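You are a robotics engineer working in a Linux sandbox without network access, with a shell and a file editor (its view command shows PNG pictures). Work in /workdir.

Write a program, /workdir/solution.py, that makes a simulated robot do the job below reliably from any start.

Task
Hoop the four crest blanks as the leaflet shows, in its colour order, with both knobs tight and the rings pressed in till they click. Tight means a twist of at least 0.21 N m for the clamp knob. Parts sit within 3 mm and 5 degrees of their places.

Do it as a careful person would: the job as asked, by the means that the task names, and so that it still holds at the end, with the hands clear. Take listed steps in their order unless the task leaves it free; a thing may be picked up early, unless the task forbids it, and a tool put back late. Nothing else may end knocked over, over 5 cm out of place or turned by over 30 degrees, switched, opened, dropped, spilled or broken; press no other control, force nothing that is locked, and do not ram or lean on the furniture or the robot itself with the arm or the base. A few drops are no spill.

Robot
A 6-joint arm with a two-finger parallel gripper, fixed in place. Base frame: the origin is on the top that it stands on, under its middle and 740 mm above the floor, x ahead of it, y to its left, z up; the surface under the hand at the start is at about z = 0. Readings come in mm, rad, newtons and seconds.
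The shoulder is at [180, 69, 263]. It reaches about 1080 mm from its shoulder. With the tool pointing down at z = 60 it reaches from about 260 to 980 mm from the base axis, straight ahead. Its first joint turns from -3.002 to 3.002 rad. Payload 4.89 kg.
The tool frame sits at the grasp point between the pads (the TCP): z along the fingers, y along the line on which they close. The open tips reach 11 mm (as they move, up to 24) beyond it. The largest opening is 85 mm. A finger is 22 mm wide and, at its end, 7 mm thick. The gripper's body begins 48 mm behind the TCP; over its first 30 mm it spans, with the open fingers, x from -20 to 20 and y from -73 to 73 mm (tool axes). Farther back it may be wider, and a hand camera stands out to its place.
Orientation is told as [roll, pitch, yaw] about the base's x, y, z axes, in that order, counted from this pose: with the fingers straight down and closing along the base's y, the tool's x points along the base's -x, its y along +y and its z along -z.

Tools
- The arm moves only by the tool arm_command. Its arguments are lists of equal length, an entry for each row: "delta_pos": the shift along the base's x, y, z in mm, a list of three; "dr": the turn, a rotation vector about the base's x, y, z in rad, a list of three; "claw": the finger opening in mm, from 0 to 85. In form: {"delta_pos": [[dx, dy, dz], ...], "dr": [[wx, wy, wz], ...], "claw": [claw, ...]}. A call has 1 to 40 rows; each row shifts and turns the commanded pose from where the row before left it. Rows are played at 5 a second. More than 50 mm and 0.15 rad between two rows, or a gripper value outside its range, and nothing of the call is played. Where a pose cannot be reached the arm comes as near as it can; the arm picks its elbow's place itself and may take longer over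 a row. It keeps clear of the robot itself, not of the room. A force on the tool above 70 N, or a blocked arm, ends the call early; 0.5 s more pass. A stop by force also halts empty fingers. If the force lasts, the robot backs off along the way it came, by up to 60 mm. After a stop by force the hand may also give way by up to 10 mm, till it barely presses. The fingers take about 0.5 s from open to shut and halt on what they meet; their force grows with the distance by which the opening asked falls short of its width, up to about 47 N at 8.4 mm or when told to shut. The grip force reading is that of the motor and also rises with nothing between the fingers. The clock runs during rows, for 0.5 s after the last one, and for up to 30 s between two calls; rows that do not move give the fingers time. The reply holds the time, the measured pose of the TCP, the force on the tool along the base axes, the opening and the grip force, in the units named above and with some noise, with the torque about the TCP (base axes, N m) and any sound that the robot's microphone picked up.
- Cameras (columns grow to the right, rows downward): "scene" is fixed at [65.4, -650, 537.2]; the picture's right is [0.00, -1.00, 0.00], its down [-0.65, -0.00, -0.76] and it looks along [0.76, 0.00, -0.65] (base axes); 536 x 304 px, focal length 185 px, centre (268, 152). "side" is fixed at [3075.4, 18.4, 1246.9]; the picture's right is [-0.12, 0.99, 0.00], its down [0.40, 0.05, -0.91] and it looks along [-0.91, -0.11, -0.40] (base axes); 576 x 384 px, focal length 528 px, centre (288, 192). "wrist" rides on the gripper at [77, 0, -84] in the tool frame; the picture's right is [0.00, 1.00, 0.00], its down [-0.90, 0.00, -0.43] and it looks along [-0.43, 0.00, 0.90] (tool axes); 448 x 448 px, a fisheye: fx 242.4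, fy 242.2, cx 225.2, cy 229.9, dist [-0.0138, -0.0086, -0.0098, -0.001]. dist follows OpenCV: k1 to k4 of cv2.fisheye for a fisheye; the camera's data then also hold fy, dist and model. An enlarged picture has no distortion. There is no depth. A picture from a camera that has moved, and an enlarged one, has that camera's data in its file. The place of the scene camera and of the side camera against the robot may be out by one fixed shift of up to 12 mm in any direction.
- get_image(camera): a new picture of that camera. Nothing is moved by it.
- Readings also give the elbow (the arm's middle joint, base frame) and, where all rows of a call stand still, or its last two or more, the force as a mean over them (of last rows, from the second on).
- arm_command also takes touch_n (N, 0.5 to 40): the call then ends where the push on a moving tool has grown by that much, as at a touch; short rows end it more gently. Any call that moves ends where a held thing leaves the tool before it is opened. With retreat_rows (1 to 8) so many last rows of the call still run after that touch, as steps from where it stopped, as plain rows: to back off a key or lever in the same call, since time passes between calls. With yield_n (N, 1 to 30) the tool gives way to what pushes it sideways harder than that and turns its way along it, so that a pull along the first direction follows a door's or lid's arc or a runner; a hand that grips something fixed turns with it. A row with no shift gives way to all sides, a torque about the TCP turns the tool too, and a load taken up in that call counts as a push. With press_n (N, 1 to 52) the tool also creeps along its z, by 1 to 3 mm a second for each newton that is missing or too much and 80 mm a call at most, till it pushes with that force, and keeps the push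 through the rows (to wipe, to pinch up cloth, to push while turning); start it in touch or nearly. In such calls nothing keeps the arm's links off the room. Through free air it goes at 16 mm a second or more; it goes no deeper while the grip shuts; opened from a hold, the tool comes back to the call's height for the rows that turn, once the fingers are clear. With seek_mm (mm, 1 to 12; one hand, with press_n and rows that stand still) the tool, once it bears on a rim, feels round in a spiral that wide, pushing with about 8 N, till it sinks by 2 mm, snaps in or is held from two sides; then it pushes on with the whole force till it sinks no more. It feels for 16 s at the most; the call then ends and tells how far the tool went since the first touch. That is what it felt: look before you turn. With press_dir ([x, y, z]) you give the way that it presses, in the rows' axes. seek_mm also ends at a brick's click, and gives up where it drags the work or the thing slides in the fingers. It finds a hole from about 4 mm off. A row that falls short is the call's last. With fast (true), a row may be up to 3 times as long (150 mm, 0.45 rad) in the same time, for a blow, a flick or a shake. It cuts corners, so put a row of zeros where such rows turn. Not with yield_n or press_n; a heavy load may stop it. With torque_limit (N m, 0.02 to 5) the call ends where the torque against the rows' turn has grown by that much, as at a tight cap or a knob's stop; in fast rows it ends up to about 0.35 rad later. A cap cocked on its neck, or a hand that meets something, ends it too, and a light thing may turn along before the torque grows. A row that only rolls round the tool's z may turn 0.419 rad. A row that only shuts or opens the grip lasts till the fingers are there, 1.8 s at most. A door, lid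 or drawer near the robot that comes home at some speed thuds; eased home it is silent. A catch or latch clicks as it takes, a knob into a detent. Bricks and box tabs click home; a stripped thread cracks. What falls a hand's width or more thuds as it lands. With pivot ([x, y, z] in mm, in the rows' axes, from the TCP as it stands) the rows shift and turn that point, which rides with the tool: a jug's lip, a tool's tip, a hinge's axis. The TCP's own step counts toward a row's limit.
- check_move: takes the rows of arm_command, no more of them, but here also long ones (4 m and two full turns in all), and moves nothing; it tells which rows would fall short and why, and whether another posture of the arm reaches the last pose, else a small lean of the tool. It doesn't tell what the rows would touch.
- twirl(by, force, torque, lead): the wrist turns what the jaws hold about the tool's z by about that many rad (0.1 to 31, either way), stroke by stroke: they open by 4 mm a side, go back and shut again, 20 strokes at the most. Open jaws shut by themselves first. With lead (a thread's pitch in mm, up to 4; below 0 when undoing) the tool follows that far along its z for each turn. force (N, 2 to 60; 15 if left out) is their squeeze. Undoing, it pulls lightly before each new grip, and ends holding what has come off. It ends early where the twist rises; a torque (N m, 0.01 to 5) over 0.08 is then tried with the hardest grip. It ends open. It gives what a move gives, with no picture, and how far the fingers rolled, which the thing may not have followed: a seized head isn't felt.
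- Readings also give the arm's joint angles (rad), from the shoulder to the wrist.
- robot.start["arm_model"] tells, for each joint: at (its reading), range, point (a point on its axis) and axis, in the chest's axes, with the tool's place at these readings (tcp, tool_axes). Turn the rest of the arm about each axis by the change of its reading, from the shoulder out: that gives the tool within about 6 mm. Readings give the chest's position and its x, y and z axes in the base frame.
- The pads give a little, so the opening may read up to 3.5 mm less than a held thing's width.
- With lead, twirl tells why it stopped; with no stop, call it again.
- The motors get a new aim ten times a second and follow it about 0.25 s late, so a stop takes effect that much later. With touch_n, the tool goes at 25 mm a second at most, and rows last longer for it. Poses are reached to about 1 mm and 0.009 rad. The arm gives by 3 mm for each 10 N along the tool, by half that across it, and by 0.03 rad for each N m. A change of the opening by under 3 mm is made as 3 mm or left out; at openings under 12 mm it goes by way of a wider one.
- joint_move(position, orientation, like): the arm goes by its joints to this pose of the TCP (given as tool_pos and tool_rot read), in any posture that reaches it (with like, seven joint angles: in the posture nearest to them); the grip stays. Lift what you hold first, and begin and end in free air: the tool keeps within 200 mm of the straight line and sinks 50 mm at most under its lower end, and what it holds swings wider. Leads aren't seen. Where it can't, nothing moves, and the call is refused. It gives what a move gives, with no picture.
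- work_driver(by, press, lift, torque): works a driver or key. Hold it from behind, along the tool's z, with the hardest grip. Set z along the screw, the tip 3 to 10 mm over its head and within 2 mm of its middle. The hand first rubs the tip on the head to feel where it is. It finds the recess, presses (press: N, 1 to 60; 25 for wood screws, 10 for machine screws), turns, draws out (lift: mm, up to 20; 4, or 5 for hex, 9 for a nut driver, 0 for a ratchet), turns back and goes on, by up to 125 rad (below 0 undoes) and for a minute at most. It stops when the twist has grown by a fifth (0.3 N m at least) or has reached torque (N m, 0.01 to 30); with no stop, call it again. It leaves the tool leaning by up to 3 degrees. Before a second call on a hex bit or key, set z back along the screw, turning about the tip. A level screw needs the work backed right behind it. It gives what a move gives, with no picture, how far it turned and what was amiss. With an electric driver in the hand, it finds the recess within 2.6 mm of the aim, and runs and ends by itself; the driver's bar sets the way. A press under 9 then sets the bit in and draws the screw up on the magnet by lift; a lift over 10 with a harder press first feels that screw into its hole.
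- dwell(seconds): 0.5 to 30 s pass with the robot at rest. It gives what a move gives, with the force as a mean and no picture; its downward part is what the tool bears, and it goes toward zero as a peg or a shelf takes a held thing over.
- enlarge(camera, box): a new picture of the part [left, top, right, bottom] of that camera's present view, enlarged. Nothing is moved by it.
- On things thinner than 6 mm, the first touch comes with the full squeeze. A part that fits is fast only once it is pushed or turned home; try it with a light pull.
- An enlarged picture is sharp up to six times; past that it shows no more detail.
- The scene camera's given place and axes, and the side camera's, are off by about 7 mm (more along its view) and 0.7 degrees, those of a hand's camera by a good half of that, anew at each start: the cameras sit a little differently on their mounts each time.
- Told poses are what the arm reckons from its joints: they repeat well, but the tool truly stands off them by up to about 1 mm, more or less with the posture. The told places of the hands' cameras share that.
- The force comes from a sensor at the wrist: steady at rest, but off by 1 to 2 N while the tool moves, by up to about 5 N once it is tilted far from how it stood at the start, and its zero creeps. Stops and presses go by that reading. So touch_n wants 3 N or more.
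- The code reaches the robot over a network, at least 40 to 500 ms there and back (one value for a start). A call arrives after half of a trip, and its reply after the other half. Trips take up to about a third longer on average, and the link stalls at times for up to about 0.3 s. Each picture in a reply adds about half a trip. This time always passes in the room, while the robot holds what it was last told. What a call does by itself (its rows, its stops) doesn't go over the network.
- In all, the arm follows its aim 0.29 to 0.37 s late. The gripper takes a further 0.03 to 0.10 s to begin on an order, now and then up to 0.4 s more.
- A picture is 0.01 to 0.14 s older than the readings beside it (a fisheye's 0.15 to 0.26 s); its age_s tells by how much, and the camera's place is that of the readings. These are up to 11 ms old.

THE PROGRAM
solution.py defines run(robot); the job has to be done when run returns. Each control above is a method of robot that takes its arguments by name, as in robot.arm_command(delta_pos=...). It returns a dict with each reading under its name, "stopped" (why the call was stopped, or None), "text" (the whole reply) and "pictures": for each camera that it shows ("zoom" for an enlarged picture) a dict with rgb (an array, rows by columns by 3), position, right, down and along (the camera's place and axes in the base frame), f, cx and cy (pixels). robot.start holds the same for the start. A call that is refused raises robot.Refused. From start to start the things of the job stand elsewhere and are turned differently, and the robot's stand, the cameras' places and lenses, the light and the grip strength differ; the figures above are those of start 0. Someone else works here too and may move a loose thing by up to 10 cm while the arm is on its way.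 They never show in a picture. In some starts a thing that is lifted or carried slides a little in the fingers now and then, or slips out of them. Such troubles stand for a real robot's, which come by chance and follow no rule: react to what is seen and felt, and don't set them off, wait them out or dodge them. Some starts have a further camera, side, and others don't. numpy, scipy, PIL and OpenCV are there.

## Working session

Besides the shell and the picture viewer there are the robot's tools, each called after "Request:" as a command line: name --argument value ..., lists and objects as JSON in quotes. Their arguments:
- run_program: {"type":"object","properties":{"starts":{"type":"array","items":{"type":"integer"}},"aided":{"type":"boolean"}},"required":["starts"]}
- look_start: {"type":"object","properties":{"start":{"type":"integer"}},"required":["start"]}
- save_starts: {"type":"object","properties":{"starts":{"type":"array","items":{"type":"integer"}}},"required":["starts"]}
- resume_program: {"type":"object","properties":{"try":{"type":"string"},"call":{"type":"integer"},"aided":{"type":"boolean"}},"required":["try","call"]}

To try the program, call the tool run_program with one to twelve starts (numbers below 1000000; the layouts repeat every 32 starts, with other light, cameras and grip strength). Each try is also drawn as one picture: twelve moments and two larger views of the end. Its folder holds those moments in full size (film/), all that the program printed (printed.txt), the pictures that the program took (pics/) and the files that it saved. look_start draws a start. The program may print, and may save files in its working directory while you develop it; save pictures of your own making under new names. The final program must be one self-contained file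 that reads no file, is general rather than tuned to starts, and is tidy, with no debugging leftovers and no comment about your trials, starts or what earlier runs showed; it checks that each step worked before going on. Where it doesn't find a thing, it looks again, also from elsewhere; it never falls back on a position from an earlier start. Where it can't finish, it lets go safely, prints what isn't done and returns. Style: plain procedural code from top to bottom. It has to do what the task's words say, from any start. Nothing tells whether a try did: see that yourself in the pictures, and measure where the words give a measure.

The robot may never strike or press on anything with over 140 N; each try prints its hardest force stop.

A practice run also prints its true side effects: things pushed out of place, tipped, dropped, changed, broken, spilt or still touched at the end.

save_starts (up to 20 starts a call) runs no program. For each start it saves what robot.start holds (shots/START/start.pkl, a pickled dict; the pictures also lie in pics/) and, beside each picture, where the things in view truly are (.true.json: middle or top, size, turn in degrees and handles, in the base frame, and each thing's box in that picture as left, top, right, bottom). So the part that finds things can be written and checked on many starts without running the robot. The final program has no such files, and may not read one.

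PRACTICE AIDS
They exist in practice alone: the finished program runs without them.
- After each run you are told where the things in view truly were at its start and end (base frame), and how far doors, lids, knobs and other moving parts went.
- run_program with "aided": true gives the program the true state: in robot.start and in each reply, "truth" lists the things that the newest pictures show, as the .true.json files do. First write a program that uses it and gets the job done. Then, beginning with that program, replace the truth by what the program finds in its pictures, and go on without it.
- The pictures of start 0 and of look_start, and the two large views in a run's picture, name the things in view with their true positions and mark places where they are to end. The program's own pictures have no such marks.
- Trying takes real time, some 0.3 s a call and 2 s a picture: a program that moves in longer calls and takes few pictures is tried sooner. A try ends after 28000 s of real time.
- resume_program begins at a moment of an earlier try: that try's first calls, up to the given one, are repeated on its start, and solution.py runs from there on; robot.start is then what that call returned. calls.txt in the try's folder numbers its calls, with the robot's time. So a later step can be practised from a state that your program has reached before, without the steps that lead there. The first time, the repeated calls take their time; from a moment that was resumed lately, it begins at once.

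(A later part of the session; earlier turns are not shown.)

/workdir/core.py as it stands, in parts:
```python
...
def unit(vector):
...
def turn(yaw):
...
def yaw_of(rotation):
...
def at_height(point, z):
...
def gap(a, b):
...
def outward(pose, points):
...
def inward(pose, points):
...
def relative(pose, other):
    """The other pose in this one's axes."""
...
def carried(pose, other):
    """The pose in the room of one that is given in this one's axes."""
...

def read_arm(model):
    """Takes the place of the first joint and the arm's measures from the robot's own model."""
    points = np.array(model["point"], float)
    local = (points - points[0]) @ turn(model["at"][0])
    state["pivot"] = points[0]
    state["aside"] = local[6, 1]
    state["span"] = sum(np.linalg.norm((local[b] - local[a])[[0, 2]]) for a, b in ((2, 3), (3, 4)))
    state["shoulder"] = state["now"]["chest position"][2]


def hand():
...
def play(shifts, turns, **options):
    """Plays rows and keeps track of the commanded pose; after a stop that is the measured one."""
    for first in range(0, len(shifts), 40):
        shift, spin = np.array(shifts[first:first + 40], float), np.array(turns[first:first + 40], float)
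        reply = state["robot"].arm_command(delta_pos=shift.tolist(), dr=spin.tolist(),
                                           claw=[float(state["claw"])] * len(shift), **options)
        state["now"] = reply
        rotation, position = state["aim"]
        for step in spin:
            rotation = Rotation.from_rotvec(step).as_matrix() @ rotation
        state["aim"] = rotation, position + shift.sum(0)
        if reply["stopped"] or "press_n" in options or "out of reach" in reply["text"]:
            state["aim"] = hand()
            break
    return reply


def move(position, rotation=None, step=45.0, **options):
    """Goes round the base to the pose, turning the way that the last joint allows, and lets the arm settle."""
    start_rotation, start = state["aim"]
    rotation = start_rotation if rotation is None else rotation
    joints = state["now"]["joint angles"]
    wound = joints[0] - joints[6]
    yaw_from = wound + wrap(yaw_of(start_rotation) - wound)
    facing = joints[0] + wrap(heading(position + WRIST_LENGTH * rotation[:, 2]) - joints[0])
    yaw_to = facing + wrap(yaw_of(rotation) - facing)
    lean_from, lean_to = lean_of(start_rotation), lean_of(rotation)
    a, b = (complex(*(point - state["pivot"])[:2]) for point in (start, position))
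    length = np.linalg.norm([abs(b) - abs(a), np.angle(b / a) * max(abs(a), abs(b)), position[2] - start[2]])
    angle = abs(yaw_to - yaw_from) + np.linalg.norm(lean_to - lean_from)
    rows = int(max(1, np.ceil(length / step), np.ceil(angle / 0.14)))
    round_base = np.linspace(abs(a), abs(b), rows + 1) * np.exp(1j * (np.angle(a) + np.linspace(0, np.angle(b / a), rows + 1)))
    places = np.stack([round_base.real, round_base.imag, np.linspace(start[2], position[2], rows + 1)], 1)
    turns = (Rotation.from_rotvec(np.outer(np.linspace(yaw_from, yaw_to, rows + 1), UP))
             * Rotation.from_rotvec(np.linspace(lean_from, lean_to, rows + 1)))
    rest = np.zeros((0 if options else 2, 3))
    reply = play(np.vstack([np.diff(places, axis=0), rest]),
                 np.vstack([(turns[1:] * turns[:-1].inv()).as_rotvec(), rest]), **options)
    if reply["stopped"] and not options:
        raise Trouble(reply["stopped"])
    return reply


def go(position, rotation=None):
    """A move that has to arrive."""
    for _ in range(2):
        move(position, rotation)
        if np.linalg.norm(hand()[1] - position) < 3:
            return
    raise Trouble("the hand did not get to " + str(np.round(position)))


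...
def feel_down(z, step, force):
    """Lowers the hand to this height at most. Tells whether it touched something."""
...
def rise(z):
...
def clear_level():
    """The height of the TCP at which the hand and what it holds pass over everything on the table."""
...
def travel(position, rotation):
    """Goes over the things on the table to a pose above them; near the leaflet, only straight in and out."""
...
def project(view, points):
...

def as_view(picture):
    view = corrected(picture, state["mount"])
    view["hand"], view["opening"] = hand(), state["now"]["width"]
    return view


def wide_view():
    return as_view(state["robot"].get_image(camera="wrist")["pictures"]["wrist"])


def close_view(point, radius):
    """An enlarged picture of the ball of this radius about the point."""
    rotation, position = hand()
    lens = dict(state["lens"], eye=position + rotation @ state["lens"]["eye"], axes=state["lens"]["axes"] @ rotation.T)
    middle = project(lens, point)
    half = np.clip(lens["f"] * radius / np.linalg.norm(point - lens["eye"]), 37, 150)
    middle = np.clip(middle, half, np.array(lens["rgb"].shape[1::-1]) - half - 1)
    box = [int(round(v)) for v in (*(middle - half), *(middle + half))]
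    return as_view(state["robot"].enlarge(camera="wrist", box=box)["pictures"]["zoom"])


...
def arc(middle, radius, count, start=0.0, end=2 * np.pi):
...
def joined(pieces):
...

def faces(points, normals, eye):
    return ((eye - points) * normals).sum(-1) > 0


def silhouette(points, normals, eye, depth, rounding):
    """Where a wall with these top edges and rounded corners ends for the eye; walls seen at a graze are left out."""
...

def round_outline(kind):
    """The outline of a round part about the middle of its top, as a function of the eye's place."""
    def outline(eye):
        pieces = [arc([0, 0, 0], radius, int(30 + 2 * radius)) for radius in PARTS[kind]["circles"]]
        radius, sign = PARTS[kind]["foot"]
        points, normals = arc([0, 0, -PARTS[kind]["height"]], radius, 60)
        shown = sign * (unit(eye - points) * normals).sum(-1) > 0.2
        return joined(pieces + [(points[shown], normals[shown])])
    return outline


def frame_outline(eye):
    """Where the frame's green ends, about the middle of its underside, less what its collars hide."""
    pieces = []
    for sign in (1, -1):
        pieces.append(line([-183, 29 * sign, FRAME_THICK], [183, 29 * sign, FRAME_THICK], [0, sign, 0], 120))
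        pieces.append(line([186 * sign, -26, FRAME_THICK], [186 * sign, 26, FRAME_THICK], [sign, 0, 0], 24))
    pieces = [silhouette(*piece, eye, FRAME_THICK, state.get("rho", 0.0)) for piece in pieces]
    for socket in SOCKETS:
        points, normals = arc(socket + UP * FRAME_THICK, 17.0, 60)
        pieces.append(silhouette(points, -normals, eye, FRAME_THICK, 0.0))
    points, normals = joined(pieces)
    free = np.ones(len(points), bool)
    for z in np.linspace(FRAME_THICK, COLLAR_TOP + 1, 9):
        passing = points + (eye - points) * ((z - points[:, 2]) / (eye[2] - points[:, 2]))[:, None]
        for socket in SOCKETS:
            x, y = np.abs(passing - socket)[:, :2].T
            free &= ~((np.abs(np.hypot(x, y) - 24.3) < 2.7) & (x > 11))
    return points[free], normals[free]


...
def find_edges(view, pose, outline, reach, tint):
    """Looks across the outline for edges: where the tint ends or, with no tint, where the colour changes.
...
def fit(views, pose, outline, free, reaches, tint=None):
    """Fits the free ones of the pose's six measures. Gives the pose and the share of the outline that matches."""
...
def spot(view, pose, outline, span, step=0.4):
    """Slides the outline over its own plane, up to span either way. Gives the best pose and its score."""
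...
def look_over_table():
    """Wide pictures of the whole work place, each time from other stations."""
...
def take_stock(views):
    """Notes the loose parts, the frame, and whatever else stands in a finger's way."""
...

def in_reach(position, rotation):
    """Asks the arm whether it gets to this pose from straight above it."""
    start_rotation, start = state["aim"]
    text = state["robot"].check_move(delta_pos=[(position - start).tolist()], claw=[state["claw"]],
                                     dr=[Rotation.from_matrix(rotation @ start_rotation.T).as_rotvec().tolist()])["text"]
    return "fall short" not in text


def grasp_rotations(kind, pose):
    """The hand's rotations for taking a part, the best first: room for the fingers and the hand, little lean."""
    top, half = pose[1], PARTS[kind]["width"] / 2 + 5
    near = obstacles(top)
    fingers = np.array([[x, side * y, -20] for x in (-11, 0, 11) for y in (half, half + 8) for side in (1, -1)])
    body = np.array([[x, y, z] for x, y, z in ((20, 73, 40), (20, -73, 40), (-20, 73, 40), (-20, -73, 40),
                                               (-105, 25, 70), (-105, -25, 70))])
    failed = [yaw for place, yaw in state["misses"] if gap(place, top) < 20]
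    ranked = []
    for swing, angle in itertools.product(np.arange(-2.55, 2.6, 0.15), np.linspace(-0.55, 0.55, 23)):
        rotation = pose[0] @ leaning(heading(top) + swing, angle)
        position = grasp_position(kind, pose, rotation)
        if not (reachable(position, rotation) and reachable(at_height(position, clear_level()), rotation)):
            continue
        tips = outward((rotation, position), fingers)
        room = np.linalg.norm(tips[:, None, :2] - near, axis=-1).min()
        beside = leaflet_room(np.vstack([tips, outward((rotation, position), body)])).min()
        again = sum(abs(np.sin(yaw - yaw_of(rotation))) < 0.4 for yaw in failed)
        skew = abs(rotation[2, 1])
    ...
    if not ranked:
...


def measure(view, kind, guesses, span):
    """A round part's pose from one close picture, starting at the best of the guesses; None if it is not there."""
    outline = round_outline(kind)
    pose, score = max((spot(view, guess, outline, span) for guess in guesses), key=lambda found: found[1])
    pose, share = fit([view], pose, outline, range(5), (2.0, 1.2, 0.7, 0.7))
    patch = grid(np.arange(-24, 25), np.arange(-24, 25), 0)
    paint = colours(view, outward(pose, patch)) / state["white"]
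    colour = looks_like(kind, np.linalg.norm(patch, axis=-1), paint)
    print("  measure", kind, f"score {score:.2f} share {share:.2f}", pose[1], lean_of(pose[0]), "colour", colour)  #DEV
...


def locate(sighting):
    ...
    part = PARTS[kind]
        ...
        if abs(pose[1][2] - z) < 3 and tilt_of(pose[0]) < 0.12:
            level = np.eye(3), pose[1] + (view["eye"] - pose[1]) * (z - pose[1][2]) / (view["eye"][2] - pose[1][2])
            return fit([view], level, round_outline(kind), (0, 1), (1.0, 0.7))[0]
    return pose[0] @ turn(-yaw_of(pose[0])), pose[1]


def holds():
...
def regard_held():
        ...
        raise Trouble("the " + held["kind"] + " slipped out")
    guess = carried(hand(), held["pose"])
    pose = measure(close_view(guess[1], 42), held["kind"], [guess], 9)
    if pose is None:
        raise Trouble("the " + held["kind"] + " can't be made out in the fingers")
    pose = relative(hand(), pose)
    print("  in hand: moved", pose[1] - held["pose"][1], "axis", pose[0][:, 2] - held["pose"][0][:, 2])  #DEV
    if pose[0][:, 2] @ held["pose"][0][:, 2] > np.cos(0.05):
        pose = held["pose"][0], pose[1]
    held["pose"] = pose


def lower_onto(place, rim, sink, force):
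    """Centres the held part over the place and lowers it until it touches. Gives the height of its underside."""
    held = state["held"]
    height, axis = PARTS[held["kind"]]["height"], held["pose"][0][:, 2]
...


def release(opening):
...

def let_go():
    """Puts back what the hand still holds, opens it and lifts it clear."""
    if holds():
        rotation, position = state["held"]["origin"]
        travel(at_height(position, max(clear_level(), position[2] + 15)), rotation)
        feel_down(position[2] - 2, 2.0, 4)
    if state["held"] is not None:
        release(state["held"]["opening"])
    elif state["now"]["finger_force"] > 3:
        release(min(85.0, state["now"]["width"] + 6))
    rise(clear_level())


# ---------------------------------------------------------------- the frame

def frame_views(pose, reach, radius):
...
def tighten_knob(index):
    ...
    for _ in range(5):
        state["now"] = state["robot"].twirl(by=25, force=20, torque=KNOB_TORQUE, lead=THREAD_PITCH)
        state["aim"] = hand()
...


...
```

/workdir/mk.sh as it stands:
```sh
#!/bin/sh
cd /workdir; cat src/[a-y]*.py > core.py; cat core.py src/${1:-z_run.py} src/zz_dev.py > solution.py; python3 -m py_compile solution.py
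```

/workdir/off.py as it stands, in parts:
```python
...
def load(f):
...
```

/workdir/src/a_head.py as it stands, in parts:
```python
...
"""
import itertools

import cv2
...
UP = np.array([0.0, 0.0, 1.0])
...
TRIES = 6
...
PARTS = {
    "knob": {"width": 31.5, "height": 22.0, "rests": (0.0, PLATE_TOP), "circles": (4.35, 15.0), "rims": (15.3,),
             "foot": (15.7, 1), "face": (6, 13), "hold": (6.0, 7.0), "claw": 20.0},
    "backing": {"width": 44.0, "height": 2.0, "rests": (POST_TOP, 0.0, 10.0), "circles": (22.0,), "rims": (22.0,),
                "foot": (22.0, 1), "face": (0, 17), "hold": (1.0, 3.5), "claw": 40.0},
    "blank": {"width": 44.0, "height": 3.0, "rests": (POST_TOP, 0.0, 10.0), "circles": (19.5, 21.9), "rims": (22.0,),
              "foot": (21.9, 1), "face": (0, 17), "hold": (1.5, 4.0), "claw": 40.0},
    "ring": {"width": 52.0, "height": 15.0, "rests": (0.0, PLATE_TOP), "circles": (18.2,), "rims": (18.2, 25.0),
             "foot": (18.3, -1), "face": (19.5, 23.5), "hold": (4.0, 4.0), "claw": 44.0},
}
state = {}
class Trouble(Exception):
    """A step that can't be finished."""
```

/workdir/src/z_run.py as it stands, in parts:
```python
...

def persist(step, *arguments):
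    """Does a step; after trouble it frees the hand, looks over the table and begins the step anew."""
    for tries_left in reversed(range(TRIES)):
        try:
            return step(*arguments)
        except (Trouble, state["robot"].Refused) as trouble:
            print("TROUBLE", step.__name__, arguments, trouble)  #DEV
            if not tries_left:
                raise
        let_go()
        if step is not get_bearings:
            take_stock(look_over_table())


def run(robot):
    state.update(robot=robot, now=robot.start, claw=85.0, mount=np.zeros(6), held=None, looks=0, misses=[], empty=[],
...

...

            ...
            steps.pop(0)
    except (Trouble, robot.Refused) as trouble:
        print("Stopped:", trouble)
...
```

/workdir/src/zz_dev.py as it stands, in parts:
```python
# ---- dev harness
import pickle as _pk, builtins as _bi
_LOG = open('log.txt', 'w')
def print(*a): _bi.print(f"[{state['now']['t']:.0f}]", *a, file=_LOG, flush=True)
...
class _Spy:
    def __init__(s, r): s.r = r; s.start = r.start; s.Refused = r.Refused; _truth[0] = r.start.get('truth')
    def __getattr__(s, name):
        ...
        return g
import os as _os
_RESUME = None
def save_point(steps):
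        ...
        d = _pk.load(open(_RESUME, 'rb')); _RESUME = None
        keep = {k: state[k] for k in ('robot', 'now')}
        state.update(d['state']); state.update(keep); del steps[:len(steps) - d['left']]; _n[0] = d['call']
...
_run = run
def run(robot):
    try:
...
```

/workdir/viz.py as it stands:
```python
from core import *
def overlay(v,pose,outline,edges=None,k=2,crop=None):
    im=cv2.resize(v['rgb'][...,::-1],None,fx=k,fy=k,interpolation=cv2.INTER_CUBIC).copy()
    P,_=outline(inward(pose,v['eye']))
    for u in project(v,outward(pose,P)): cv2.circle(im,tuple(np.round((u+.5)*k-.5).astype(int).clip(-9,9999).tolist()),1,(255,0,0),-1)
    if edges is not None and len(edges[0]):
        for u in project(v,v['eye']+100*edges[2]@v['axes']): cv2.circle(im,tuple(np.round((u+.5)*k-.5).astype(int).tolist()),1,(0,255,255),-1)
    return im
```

```bash
cd /workdir; python3 - <<'E'
import re
p='src/d2_fit.py'; s=open(p).read()
old=s[s.index('def round_outline(kind):'):s.index('def frame_outline(eye):')]
new='''def fluted(radius, z, depth):
    """A circle with eight flutes of this depth."""
    points, normals = arc([0, 0, z], radius, int(30 + 2 * radius))
    points -= normals * depth * np.abs(np.sin(4 * np.arctan2(normals[:, 1:2], normals[:, :1])))
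    return points, unit(np.cross(np.roll(points, -1, 0) - np.roll(points, 1, 0), UP))


def round_outline(kind):
    """The outline of a round part about the middle of its top, as a function of the eye's place."""
    part = PARTS[kind]
    top = [fluted(radius, 0, part["flutes"] * (radius > 10)) for radius in part["circles"]]
    points, normals = fluted(part["foot"][0], -part["height"], part["flutes"])

    def outline(eye):
        shown = part["foot"][1] * (unit(eye - points) * normals).sum(-1) > 0.2
        return joined(top + [(points[shown], normals[shown])])
    return outline


'''
s=s.replace(old,new)
s=s.replace('''def faces(points, normals, eye):
    return ((eye - points) * normals).sum(-1) > 0


''','')
open(p,'w').write(s)
p='src/a_head.py'; s=open(p).read()
s=s.replace('"circles": (4.35, 15.0), "rims": (15.3,),\n             "foot": (15.7, 1),','"circles": (4.27, 15.62), "rims": (15.3,),\n             "flutes": 1.05, "foot": (16.0, 1),')
s=s.replace('"foot": (22.0, 1)','"flutes": 0, "foot": (22.0, 1)').replace('"foot": (21.9, 1)','"flutes": 0, "foot": (21.9, 1)').replace('"foot": (18.3, -1)','"flutes": 0, "foot": (18.3, -1)')
open(p,'w').write(s)
p='src/h_grip.py'; s=open(p).read()
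s=s.replace('''    outline = round_outline(kind)
    pose, score = max((spot(view, guess, outline, span) for guess in guesses), key=lambda found: found[1])
    pose, share = fit([view], pose, outline, range(5), (2.0, 1.2, 0.7, 0.7))
''','''    outline = round_outline(kind)
    if PARTS[kind]["flutes"]:
        guesses = [(rotation @ turn(k * np.pi / 16), top) for rotation, top in guesses for k in range(4)]
    pose, score = max((spot(view, guess, outline, span) for guess in guesses), key=lambda found: found[1])
    pose, share = fit([view], pose, outline, range(6), (2.0, 1.2, 0.7, 0.7))
''')
s=s.replace('''            level = np.eye(3), pose[1] + (view["eye"] - pose[1]) * (z - pose[1][2]) / (view["eye"][2] - pose[1][2])
            return fit([view], level, round_outline(kind), (0, 1), (1.0, 0.7))[0]
''','''            top = pose[1] + (view["eye"] - pose[1]) * (z - pose[1][2]) / (view["eye"][2] - pose[1][2])
            return np.eye(3), fit([view], (turn(yaw_of(pose[0])), top), round_outline(kind), (0, 1), (1.0, 0.7))[0][1]
''')
open(p,'w').write(s)
E
grep -n "faces(\|circles" src/*.py | cut -c1-150; ./mk.sh; cat > t10.py <<'E'
import pickle,sys,time
from viz import *
import core
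np.set_printoptions(suppress=True,precision=3,linewidth=200)
d=pickle.load(open('runs/014_start11/dump.pkl','rb'))
state.update(d['state'])
Z={75:22,81:66.4,120:68,128:45,138:39,140:22,146:66.7}
for foot in (15.7,16,16.3):
  PARTS['knob']['foot']=(foot,1)
  for v in d['views']:
    if v['call'] in Z:
        T=[t for t in v['truth'] if 'knob' in t['name']]
        t=min(T,key=lambda t:gap(t['centre'],v['hand'][1]))
        pose=(np.eye(3),at_height(t['centre'],Z[v['call']]))
        t0=time.time()
        p=measure(v,'knob',[pose],9)
        print('     ',v['call'],relative((v['hand'][0],pose[1]),p)[1],(v['hand'][0].T@p[0])[:,2],round(time.time()-t0,2))
E
python3 t10.py | grep -v measure
```

```text
src/a_head.py:30:# Round parts. rests: the heights that one may lie at, the usual one first. Radii: circles are the edges on its top
src/a_head.py:34:    "knob": {"width": 31.5, "height": 22.0, "rests": (0.0, PLATE_TOP), "circles": (4.27, 15.62), "rims": (15.3,),
src/a_head.py:36:    "backing": {"width": 44.0, "height": 2.0, "rests": (POST_TOP, 0.0, 10.0), "circles": (22.0,), "rims": (22.0,),
src/a_head.py:38:    "blank": {"width": 44.0, "height": 3.0, "rests": (POST_TOP, 0.0, 10.0), "circles": (19.5, 21.9), "rims": (22.0,),
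src/a_head.py:40:    "ring": {"width": 52.0, "height": 15.0, "rests": (0.0, PLATE_TOP), "circles": (18.2,), "rims": (18.2, 25.0),
src/d2_fit.py:37:    top = [fluted(radius, 0, part["flutes"] * (radius > 10)) for radius in part["circles"]]
      75 [-1.763 -0.928  3.82 ] [0.054 0.013 0.998] 0.06
      81 [ 1.785 -0.066 -2.912] [-0.043  0.016  0.999] 0.06
      120 [ 2.303 -0.327 -3.499] [-0.064 -0.007  0.998] 0.05
      128 [ 1.002 -0.163 -1.573] [-0.056  0.008  0.998] 0.05
      138 [ 0.673  0.259 -1.644] [-0.049  0.001  0.999] 0.05
      140 [ 0.351 -0.309 -1.486] [-0.045  0.002  0.999] 0.06
      146 [ 1.605  0.362 -2.701] [-0.045  0.017  0.999] 0.06
      75 [-1.455 -0.936  3.243] [0.041 0.015 0.999] 0.05
      81 [ 2.338 -0.046 -3.612] [-0.058  0.015  0.998] 0.06
      120 [-0.264 -0.416 -0.209] [0.008 0.004 1.   ] 0.06
      128 [ 1.343 -0.163 -2.169] [-0.069  0.007  0.998] 0.05
      138 [ 1.039  0.274 -2.318] [-0.062 -0.001  0.998] 0.05
      140 [ 0.945 -0.29  -2.512] [-0.067 -0.008  0.998] 0.05
      146 [ 2.517  0.433 -3.813] [-0.076 -0.008  0.997] 0.06
      75 [-1.307 -0.92   2.929] [0.031 0.015 0.999] 0.06
      81 [-0.281 -0.134 -0.338] [0.005 0.001 1.   ] 0.07
      120 [-0.102 -0.409 -0.414] [0.004 0.    1.   ] 0.06
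      128 [ 1.687 -0.155 -2.771] [-0.082  0.006  0.997] 0.05
      138 [ 1.384  0.286 -2.953] [-0.074 -0.003  0.997] 0.05
      140 [ 1.263 -0.279 -3.061] [-0.08  -0.008  0.997] 0.05
      146 [-1.008  0.312  0.577] [ 0.015 -0.01   1.   ] 0.05
```

```bash
cd /workdir; sed -i 's/for foot in (15.7,16,16.3)/for foot in (14.4,14.8,15.2)/' t10.py; python3 t10.py | grep -v measure; cat > t11.py <<'E'
import pickle,sys,time
from viz import *
d=pickle.load(open('runs/014_start11/dump.pkl','rb'))
state.update(d['state'])
Z={75:22,81:66.4,128:45,146:66.7}
PARTS['knob']['foot']=(15.62,1)
ims=[]
for v in d['views']:
    if v['call'] in Z:
        T=[t for t in v['truth'] if 'knob' in t['name']]
        t=min(T,key=lambda t:gap(t['centre'],v['hand'][1]))
        pose=(turn(np.radians(t['yaw']+22.5)),at_height(t['centre'],Z[v['call']]))
        pose,_=fit([v],pose,lambda e:arc([0,0,0],4.27,40),(0,1),(2,1,.5))
        v=dict(v,rgb=(255*(v['rgb']/255)**.6).astype(np.uint8))
        im=overlay(v,pose,round_outline('knob'),find_edges(v,pose,round_outline('knob'),1.2,None),k=4)
        u=(project(v,pose[1])*4).astype(int)
        ims.append(im[u[1]-450:u[1]+300,u[0]-375:u[0]+375])
cv2.imwrite('v/a.png',np.vstack([np.hstack(ims[:2]),np.hstack(ims[2:])]))
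E
python3 t11.py
```

```text
      75 [-0.028 -0.955  0.696] [ 0.006 -0.02   1.   ] 0.05
      81 [-0.366 -0.152 -0.229] [0.008 0.016 1.   ] 0.05
      120 [ 0.606 -0.379 -1.328] [-0.014 -0.008  1.   ] 0.05
      128 [-0.601 -0.178  1.255] [-0.003  0.015  1.   ] 0.04
      138 [-0.932  0.233  1.319] [0.004 0.005 1.   ] 0.04
      140 [-1.763 -0.303  2.138] [0.013 0.015 1.   ] 0.05
      146 [-0.402  0.312 -0.186] [-0.     0.006  1.   ] 0.06
      75 [ 0.443 -0.952 -0.191] [-0.013 -0.026  1.   ] 0.05
      81 [ 0.19  -0.122 -0.932] [-0.005  0.015  1.   ] 0.05
      120 [ 1.116 -0.362 -1.979] [-0.028 -0.009  1.   ] 0.06
      128 [-0.082 -0.174  0.345] [-0.019  0.014  1.   ] 0.05
      138 [-0.393  0.233  0.334] [-0.012  0.     1.   ] 0.04
      140 [-0.483 -0.303 -0.037] [-0.019 -0.018  1.   ] 0.05
      146 [-0.059  0.317 -0.619] [-0.008  0.013  1.   ] 0.06
      75 [-1.164 -0.932  2.724] [0.033 0.015 0.999] 0.06
      81 [ 0.879 -0.103 -1.791] [-0.022  0.017  1.   ] 0.06
      120 [ 1.74  -0.346 -2.763] [-0.045 -0.011  0.999] 0.05
      128 [ 0.419 -0.162 -0.545] [-0.035  0.013  0.999] 0.05
      138 [ 0.093  0.241 -0.568] [-0.028  0.     1.   ] 0.04
      140 [-0.249 -0.314 -0.435] [-0.027 -0.007  1.   ] 0.05
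      146 [-0.116  0.324 -0.538] [-0.009 -0.004  1.   ] 0.06
```

View /workdir/v/a.png

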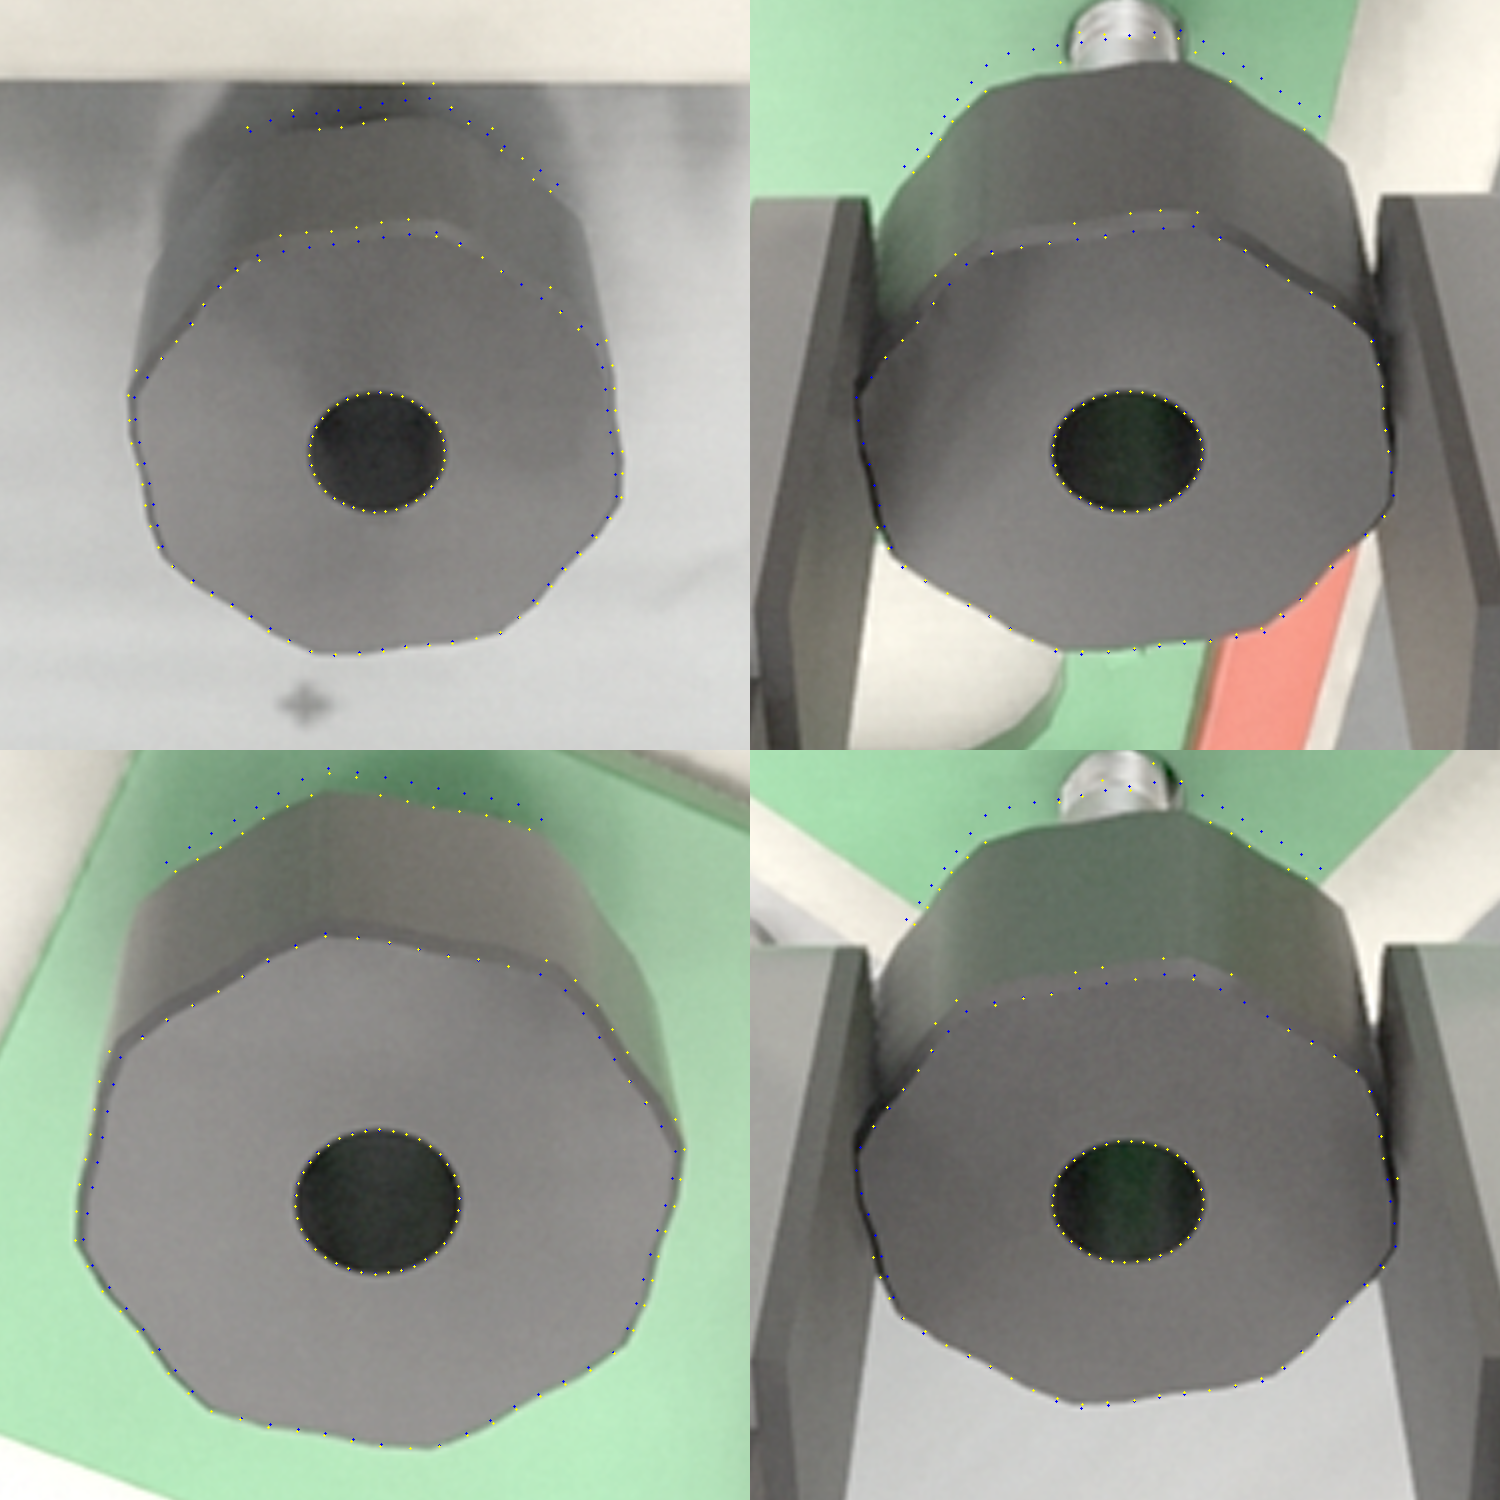

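```bash
cd /workdir; python3 - <<'E'
p='src/a_head.py'; s=open(p).read()
s=s.replace('"foot": (16.0, 1)','"foot": (14.6, 1)').replace('import itertools\n','import contextlib\nimport itertools\n')
open(p,'w').write(s)
p='src/c_move.py'; s=open(p).read()
s=s.replace('''    if reply["stopped"] and not options:
        raise Trouble(reply["stopped"])
    return reply
''','''    if not options:
        if reply["stopped"]:
            raise Trouble(reply["stopped"])
        askew, off = relative(state["aim"], hand())
        if np.abs(off).max() > 1.2 or Rotation.from_matrix(askew).magnitude() > 0.015:
            state["aim"] = hand()
    return reply
''')
s=s.replace('''    for _ in range(2):
        move(position, rotation)
        if np.linalg.norm(hand()[1] - position) < 3:
            return
''','''    rotation = state["aim"][0] if rotation is None else rotation
    for _ in range(3):
        move(position, rotation)
        askew, off = relative((rotation, position), hand())
        if np.linalg.norm(off) < 2.2 and Rotation.from_matrix(askew).magnitude() < 0.02:
            return
''')
s=s.replace('''    """Plays rows and keeps track of the commanded pose; after a stop that is the measured one."""
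    for first in range(0, len(shifts), 40):
        shift, spin = np.array(shifts[first:first + 40], float), np.array(turns[first:first + 40], float)
        reply = state["robot"].arm_command(delta_pos=shift.tolist(), dr=spin.tolist(),
                                           claw=[float(state["claw"])] * len(shift), **options)
''','''    """Plays rows and keeps track of the commanded pose; after a stop that is the measured one."""
    for first in range(0, len(shifts), 40):
        shift, spin = np.array(shifts[first:first + 40], float), np.array(turns[first:first + 40], float)
        reply = call("arm_command", delta_pos=shift.tolist(), dr=spin.tolist(), claw=[float(state["claw"])] * len(shift),
                     **options)
''')
s=s.replace('''def read_arm(model):''','''def call(control, **arguments):
    try:
        return getattr(state["robot"], control)(**arguments)
    except state["robot"].Refused as refusal:
        raise Trouble(refusal) from refusal


def read_arm(model):''')
open(p,'w').write(s)
p='src/d1_pic.py'; s=open(p).read()
s=s.replace('state["robot"].get_image(camera','call("get_image", camera').replace('state["robot"].enlarge(camera','call("enlarge", camera')
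s=s.replace('''def as_view(picture):''','''def seen_at(eye, point, z):
    """The point at this height that lies behind or before the given one for the eye."""
    return point + (eye - point) * (z - point[2]) / (eye[2] - point[2])


def as_view(picture):''')
open(p,'w').write(s)
p='src/i_steps.py'; s=open(p).read()
s=s.replace('state["robot"].twirl(by','call("twirl", by')
open(p,'w').write(s)
p='src/h_grip.py'; s=open(p).read()
s=s[:s.index('def in_reach(')]+s[s.index('def grasp_rotations('):]
s=s.replace('''            top = pose[1] + (view["eye"] - pose[1]) * (z - pose[1][2]) / (view["eye"][2] - pose[1][2])
            return np.eye(3), fit([view], (turn(yaw_of(pose[0])), top), round_outline(kind), (0, 1), (1.0, 0.7))[0][1]
''','''            level = turn(yaw_of(pose[0])), seen_at(view["eye"], pose[1], z)
            return np.eye(3), fit([view], level, round_outline(kind), (0, 1), (1.0, 0.7))[0][1]
''')
old=s[s.index('    guess = carried(hand(), held["pose"])\n    pose = measure(close_view(guess[1], 42)'):s.index('def lower_onto')]
new='''    guess = carried(hand(), held["pose"])
    view = close_view(guess[1], 42)
    pose = measure(view, held["kind"], [guess], 9)
    if pose is None:
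        raise Trouble("the " + held["kind"] + " can't be made out in the fingers")
    pose, rotation, top = relative(hand(), pose), *held["pose"]
    unmoved = seen_at(inward(hand(), view["eye"]), pose[1], top[2])
    print("  in hand: moved", pose[1] - top, "ray", unmoved - top, "axis", pose[0][:, 2] - rotation[:, 2], truth_in_hand())  #DEV
    if pose[0][:, 2] @ rotation[:, 2] > np.cos(0.06):
        pose = rotation, unmoved if abs(unmoved[0] - top[0]) < 0.8 and abs(pose[1][2] - top[2]) < 2.5 else pose[1]
    held["pose"] = pose


'''
s=s.replace(old,new)
old=s[s.index('def let_go():'):]
new='''def let_go():
    """Puts back what the hand still holds, opens it and lifts it clear."""
    if holds():
        rotation, position = state["held"]["origin"]
        with contextlib.suppress(Trouble):
            travel(at_height(position, max(clear_level(), position[2] + 15)), rotation)
        with contextlib.suppress(Trouble):
            feel_down(position[2] - 2, 2.0, 4)
    with contextlib.suppress(Trouble):
        if state["held"] is not None:
            release(state["held"]["opening"])
        elif state["now"]["finger_force"] > 3:
            release(min(85.0, state["now"]["width"] + 6))
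        rise(clear_level())
'''
s=s.replace(old,new)
open(p,'w').write(s)
p='src/z_run.py'; s=open(p).read()
old=s[s.index('def persist('):s.index('def run(')]
new='''def persist(step, *arguments):
    """Does a step; after trouble it frees the hand, looks over the table and begins the step anew."""
    for attempt in range(TRIES):
        try:
            if attempt and step is not get_bearings:
                take_stock(look_over_table())
            return step(*arguments)
        except Trouble as trouble:
            print("TROUBLE", step.__name__, arguments, trouble)  #DEV
            if attempt == TRIES - 1:
                raise
            let_go()


'''
s=s.replace(old,new)
s=s.replace('except (Trouble, robot.Refused) as trouble:','except Exception as trouble:\n        print(_traceback.format_exc())  #DEV')
s=s.replace('''    let_go()
    rise(180)
''','''    let_go()
    with contextlib.suppress(Trouble):
        rise(180)
''')
open(p,'w').write(s)
p='src/zz_dev.py'; s=open(p).read()
s=s.replace('import pickle as _pk,','import traceback as _traceback, pickle as _pk,')
s=s.replace('import os as _os\n','''def truth_in_hand():
    if not _truth[0]: return ''
    t = min((t for t in _truth[0] if 'centre' in t), key=lambda t: np.linalg.norm(np.array(t['centre']) - hand()[1] + [0, 0, 15]))
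    mine = outward(carried(hand(), state['held']['pose']), -UP * PARTS[state['held']['kind']]['height'] / 2)
    return f"TRUTH {t['name']} {(np.array(t['centre']) - mine) @ hand()[0]} tilt {t['tilt']}"
''')
open(p,'w').write(s)
E
cat > mk.sh <<'E'
#!/bin/sh
# usage: mk.sh [resume point]
cat src/[a-y]*.py > core.py
cat core.py src/z_run.py src/zz_dev.py > solution.py
[ -n "$1" ] && sed -i "s#^_RESUME = None#_RESUME = '/workdir/$1'#" solution.py
python3 -m pyflakes solution.py 2>/dev/null; python3 -c "import ast;ast.parse(open('solution.py').read())"
E
./mk.sh runs/014_start11/point_73.pkl; grep -n 'state\["robot"\]' solution.py; sed -n 70,76p runs/014_start11/calls.txt
```

```text
124:        return getattr(state["robot"], control)(**arguments)
125:    except state["robot"].Refused as refusal:
70 137.1 s arm_command
71 138.7 s arm_command
72 138.9 s enlarge
73 139.2 s enlarge
74 146.2 s arm_command
75 146.4 s enlarge
76 147.9 s arm_command
```

Request:
resume_program --try "014_start11" --call 73 --aided true

```text
start 11: the program crashed; ended at 139 s after 0 calls; force stops 0; side effects: none; picture: runs/015_start11/film.png
truly, at the start (base frame, mm): crest frame middle [510.0, -179.0, 20.0], turned 7.0 degrees; backing disc middle [183.0, -427.0, 20.0], turned -4.0 degrees; crest blank middle [811.0, -145.0, 21.0], turned 24.0 degrees; backing disc middle [188.0, -352.0, 20.0], turned -4.0 degrees; crest blank middle [871.0, -283.0, 21.0], turned 24.0 degrees; backing disc middle [193.0, -277.0, 20.0], turned -4.0 degrees; crest blank middle [781.0, -77.0, 21.0], turned 24.0 degrees; backing disc middle [198.0, -202.0, 20.0], turned -4.0 degrees; crest blank middle [841.0, -214.0, 21.0], turned 24.0 degrees; clamp knob middle [571.0, -340.0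, 11.0], turned 99.0 degrees; clamp knob middle [807.0, -440.0, 11.0], turned -164.0 degrees; hoop ring middle [285.0, -352.0, 7.0], turned -176.0 degrees; hoop ring middle [404.0, -396.0, 7.0], turned -93.0 degrees; hoop ring middle [488.0, -369.0, 7.0], turned 43.0 degrees; hoop ring middle [687.0, -392.0, 7.0], turned -74.0 degrees; frame rest middle [510.0, -179.0, 6.0], turned 7.0 degrees
truly, at the end (base frame, mm): crest frame middle [500.0, -275.0, 20.0], turned 0.0 degrees; backing disc middle [183.0, -427.0, 20.0], turned -4.0 degrees; crest blank middle [811.0, -145.0, 21.0], turned 24.0 degrees; backing disc middle [188.0, -352.0, 20.0], turned -4.0 degrees; crest blank middle [871.0, -283.0, 21.0], turned 24.0 degrees; backing disc middle [193.0, -277.0, 20.0], turned -4.0 degrees; crest blank middle [781.0, -77.0, 21.0], turned 24.0 degrees; backing disc middle [198.0, -202.0, 20.0], turned -4.0 degrees; crest blank middle [841.0, -214.0, 21.0], turned 24.0 degrees; clamp knob middle [571.0, -340.0, 11.0], turned 99.0 degrees; clamp knob middle [807.0, -440.0, 11.0], turned -164.0 degrees; hoop ring middle [285.0, -352.0, 7.0], turned -176.0 degrees; hoop ring middle [404.0, -396.0, 7.0], turned -93.0 degrees; hoop ring middle [488.0, -369.0, 7.0], turned 43.0 degrees; hoop ring middle [687.0, -392.0, 7.0], turned -74.0 degrees; frame rest middle [509.0, -179.0, 6.0], turned 7.0 degrees
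Traceback (most recent call last):
  File "solution.py", line 1284, in run
    _run(_Spy(robot))
    ~~~~^^^^^^^^^^^^^
  File "solution.py", line 1212, in run
    lens = corrected(robot.start["pictures"]["wrist"], state["mount"])
                     ~~~~~~~~~~~~~~~~~~~~~~~^^^^^^^^^
KeyError: 'wrist'
```

```bash
cd /workdir; ls shots | head -3; python3 - <<'E'
p='src/zz_dev.py'; s=open(p).read()
s=s.replace("s.r = r; s.start = r.start;","s.r = r; s.start = _pk.load(open('/workdir/shots/0/start.pkl', 'rb')) if _RESUME else r.start;")
s=s.replace("keep = {k: state[k] for k in ('robot', 'now')}","keep = {k: state[k] for k in ('robot',)}")
open(p,'w').write(s)
E
./mk.sh runs/014_start11/point_73.pkl; wc solution.py src/*.py
```

```text
0
1
10
  1286   7411  61218 solution.py
    50    365   2382 src/a_head.py
    68    214   1756 src/b_geom.py
   152    739   6576 src/c_move.py
   104    612   4749 src/d1_pic.py
   169   1104   8435 src/d2_fit.py
    71    445   3569 src/e_survey.py
    98    649   5100 src/f_parts.py
    49    370   3107 src/g_leaflet.py
   178   1089   9261 src/h_grip.py
   239   1279  11141 src/i_steps.py
    21     78    963 src/z_dev0.py
    11     24    686 src/z_dev1.py
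    58    216   2245 src/z_run.py
    50    329   2861 src/zz_dev.py
  2604  14924 124049 total
```

Request:
resume_program --try "014_start11" --call 73 --aided true

```text
start 11: the program ran to its end; ended at 810 s after 188 calls; force stops 0; side effects: pressed on shutter box with the arm or base; picture: runs/016_start11/film.png
truly, at the start (base frame, mm): crest frame middle [510.0, -179.0, 20.0], turned 7.0 degrees; backing disc middle [183.0, -427.0, 20.0], turned -4.0 degrees; crest blank middle [811.0, -145.0, 21.0], turned 24.0 degrees; backing disc middle [188.0, -352.0, 20.0], turned -4.0 degrees; crest blank middle [871.0, -283.0, 21.0], turned 24.0 degrees; backing disc middle [193.0, -277.0, 20.0], turned -4.0 degrees; crest blank middle [781.0, -77.0, 21.0], turned 24.0 degrees; backing disc middle [198.0, -202.0, 20.0], turned -4.0 degrees; crest blank middle [841.0, -214.0, 21.0], turned 24.0 degrees; clamp knob middle [571.0, -340.0, 11.0], turned 99.0 degrees; clamp knob middle [807.0, -440.0, 11.0], turned -164.0 degrees; hoop ring middle [285.0, -352.0, 7.0], turned -176.0 degrees; hoop ring middle [404.0, -396.0, 7.0], turned -93.0 degrees; hoop ring middle [488.0, -369.0, 7.0], turned 43.0 degrees; hoop ring middle [687.0, -392.0, 7.0], turned -74.0 degrees; frame rest middle [510.0, -179.0, 6.0], turned 7.0 degrees
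truly, at the end (base frame, mm): crest frame middle [500.0, -275.0, 20.0], turned 0.0 degrees; backing disc middle [183.0, -427.0, 20.0], turned -4.0 degrees; crest blank middle [811.0, -145.0, 21.0], turned 24.0 degrees; backing disc middle [188.0, -352.0, 20.0], turned -4.0 degrees; crest blank middle [871.0, -283.0, 21.0], turned 24.0 degrees; backing disc middle [398.0, -275.0, 18.0], turned 60.0 degrees; crest blank middle [781.0, -77.0, 21.0], turned 24.0 degrees; backing disc middle [198.0, -202.0, 20.0], turned -4.0 degrees; crest blank middle [841.0, -214.0, 21.0], turned 24.0 degrees; clamp knob middle [332.0, -263.0, 28.0], turned 153.0 degrees; clamp knob middle [668.0, -263.0, 28.0], turned -143.0 degrees; hoop ring middle [285.0, -352.0, 7.0], turned -176.0 degrees; hoop ring middle [404.0, -396.0, 7.0], turned -93.0 degrees; hoop ring middle [488.0, -369.0, 7.0], turned 43.0 degrees; hoop ring middle [687.0, -392.0, 7.0], turned -74.0 degrees; backing board middle [190.0, -315.0, 10.0], turned -4.0 degrees
```

```bash
cd /workdir; cut -c1-260 runs/016_start11/log.txt | grep -v "stock"
```

```text
[0] STEP finding the plate and reading the leaflet 0
[139] RESUMED knob 1
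[147]   measure knob score 0.67 share 0.78 [ 570.19 -340.11   22.42] [-0.01 -0.01 -0.  ] colour [84.45 82.39 82.29]
[147]   take knob [ 570.19 -340.37   22.  ] swing -0.75 lean [0. 0. 0.]
[158]   measure knob score 0.72 share 0.95 [ 331.14 -263.06   66.35] [ 0.    0.01 -0.  ] colour [60.96 59.76 58.69]
[158]   in hand: moved [-0.39 -0.65 -0.15] ray [-0.51 -0.66  0.  ] axis [-0.    0.02 -0.  ] TRUTH clamp knob [-0.51 -0.64  0.5 ] tilt 0
[161]   lowered: off [ 0.17 -0.05] underside 23.502369739074993
[166]   turned [ 0.1 -0.1 -0.5]
[169] STEP tightening knob 1 86
[174]   measure knob score 0.78 share 0.82 [ 331.56 -262.67   45.7 ] [-0.    0.02  0.  ] colour [94.79 92.78 91.92]
[311]   measure knob score 0.78 share 0.82 [ 332.24 -261.09   42.09] [-0.02  0.04  0.  ] colour [102.1   99.81  99.21]
[311] TROUBLE tighten_knob (0,) the knob is not tight
[351]   measure knob score 0.80 share 0.89 [ 331.71 -262.84   39.72] [-0.    0.01 -0.  ] colour [93.87 91.67 91.14]
[372]   measure knob score 0.77 share 0.85 [ 331.68 -262.76   39.71] [-0.    0.02 -0.  ] colour [95.26 92.96 92.16]
[372] STEP knob 2 119
[377]   measure knob score 0.76 share 0.87 [ 805.27 -439.2    23.83] [-0.01  0.02  0.  ] colour [149.65 146.15 144.86]
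[377]   take knob [ 806.09 -439.91   22.  ] swing 0.0 lean [0. 0. 0.]
[387]   measure knob score 0.67 share 0.92 [ 667.16 -263.38   65.65] [-0.01  0.01 -0.  ] colour [68.27 66.09 65.56]
[387]   in hand: moved [-0.31 -0.66 -0.85] ray [-1.   -0.67  0.  ] axis [-0.    0.01 -0.  ] TRUTH clamp knob [-0.85 -1.01 -0.5 ] tilt 0
[391]   lowered: off [0.58 0.01] underside 23.053338256969603
[396]   turned [ 0.1  0.  -0.5]
[399] STEP tightening knob 2 132
[404]   measure knob score 0.80 share 0.92 [ 667.42 -263.17   45.05] [-0.01 -0.    0.  ] colour [105.62 103.32 102.85]
[537]   measure knob score 0.80 share 0.87 [ 667.47 -263.     39.67] [-0.   -0.01  0.  ] colour [106.64 104.21 103.75]
[537] STEP finding the sockets 143
[540]   socket [ 0.5   0.14 12.  ] share 0.73
[542]   socket [ 0.47  0.36 12.  ] share 0.66
[544]   socket [ 1.01  1.03 12.  ] share 0.62
[546]   socket [ 0.25  0.69 12.  ] share 0.72
[546] STEP backing 1 151
[550]   measure backing score 0.88 share 0.82 [ 192.56 -276.9    20.79] [-0.  0. -0.] colour [211.33 204.03 195.88]
[550]   take backing [ 192.54 -276.8    21.  ] swing 0.0 lean [0. 0. 0.]
[561]   measure backing score 0.68 share 0.00 [ 405.94 -274.49   37.91] [-0.   -0.01  0.  ] colour [248.74 241.3  232.16]
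[561] TROUBLE lay_disc ('backing', 0) the backing can't be made out in the fingers
[582] TROUBLE lay_disc ('backing', 0) stopped in row 11: the arm was blocked (upper arm on something outside); the commanded pose is now the measured one
[612]   measure backing score 0.88 share 0.80 [ 193.07 -277.18   20.98] [-0.01 -0.    0.  ] colour [251.66 243.44 233.54]
[612]   take backing [ 193.09 -277.25   21.  ] swing 0.45 lean [0. 0. 0.]
[622]   measure backing score 0.67 share 0.68 [ 397.59 -274.66   49.25] [0.02 0.02 0.  ] colour [237.64 230.56 221.78]
[622]   in hand: moved [ 0.14 -0.3   0.25] ray [ 0.33 -0.29  0.  ] axis [ 0.03 -0.   -0.  ] TRUTH backing disc [-0.44 -0.64 -0.  ] tilt 0
[627]   lowered: off [ 0.2 -0.3] underside 20.101757557487936
[635]   height 18.779002116969167 expected 19.0
[635] STEP backing 2 191
[644] TROUBLE lay_disc ('backing', 1) the hand did not get to [ 197. -203.   75.]
[681] TROUBLE lay_disc ('backing', 1) the hand did not get to [ 197. -203.   75.]
[726] TROUBLE lay_disc ('backing', 1) the hand did not get to [ 197. -203.   75.]
[736] TROUBLE lay_disc ('backing', 1) stopped in row 11: the arm was blocked (upper arm on something outside); the commanded pose is now the measured one
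[770] TROUBLE lay_disc ('backing', 1) the hand did not get to [ 197. -203.   75.]
[808] TROUBLE lay_disc ('backing', 1) the hand did not get to [ 197. -203.   75.]
[808] Traceback (most recent call last):
  File "solution.py", line 1227, in run
    persist(*steps[0][1:])
    ~~~~~~~^^^^^^^^^^^^^^^
  File "solution.py", line 1199, in persist
    return step(*arguments)
  File "solution.py", line 1155, in lay_disc
    put_in_socket(kind, index)
    ~~~~~~~~~~~~~^^^^^^^^^^^^^
  File "solution.py", line 1145, in put_in_socket
    take(choose(kind, place, len(SOCKETS) - len(state["placed"][kind])))
    ~~~~^^^^^^^^^^^^^^^^^^^^^^^^^^^^^^^^^^^^^^^^^^^^^^^^^^^^^^^^^^^^^^^^
  File "solution.py", line 856, in take
    travel(at_height(grasp_position(kind, pose, rotation), clear_level()), rotation)
    ~~~~~~^^^^^^^^^^^^^^^^^^^^^^^^^^^^^^^^^^^^^^^^^^^^^^^^^^^^^^^^^^^^^^^^^^^^^^^^^^
  File "solution.py", line 265, in travel
    go(position, rotation)
    ~~^^^^^^^^^^^^^^^^^^^^
  File "solution.py", line 222, in go
    raise Trouble("the hand did not get to " + str(np.round(position)))
<run_path>.Trouble: the hand did not get to [ 197. -203.   75.]

[808] Stopped: the hand did not get to [ 197. -203.   75.]
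[808] Not done: backing 2, backing 3, backing 4, blank 1, blank 2, blank 3, blank 4, ring 1, pressing ring 1, ring 2, pressing ring 2, ring 3, pressing ring 3, ring 4, pressing ring 4
[810] END
```

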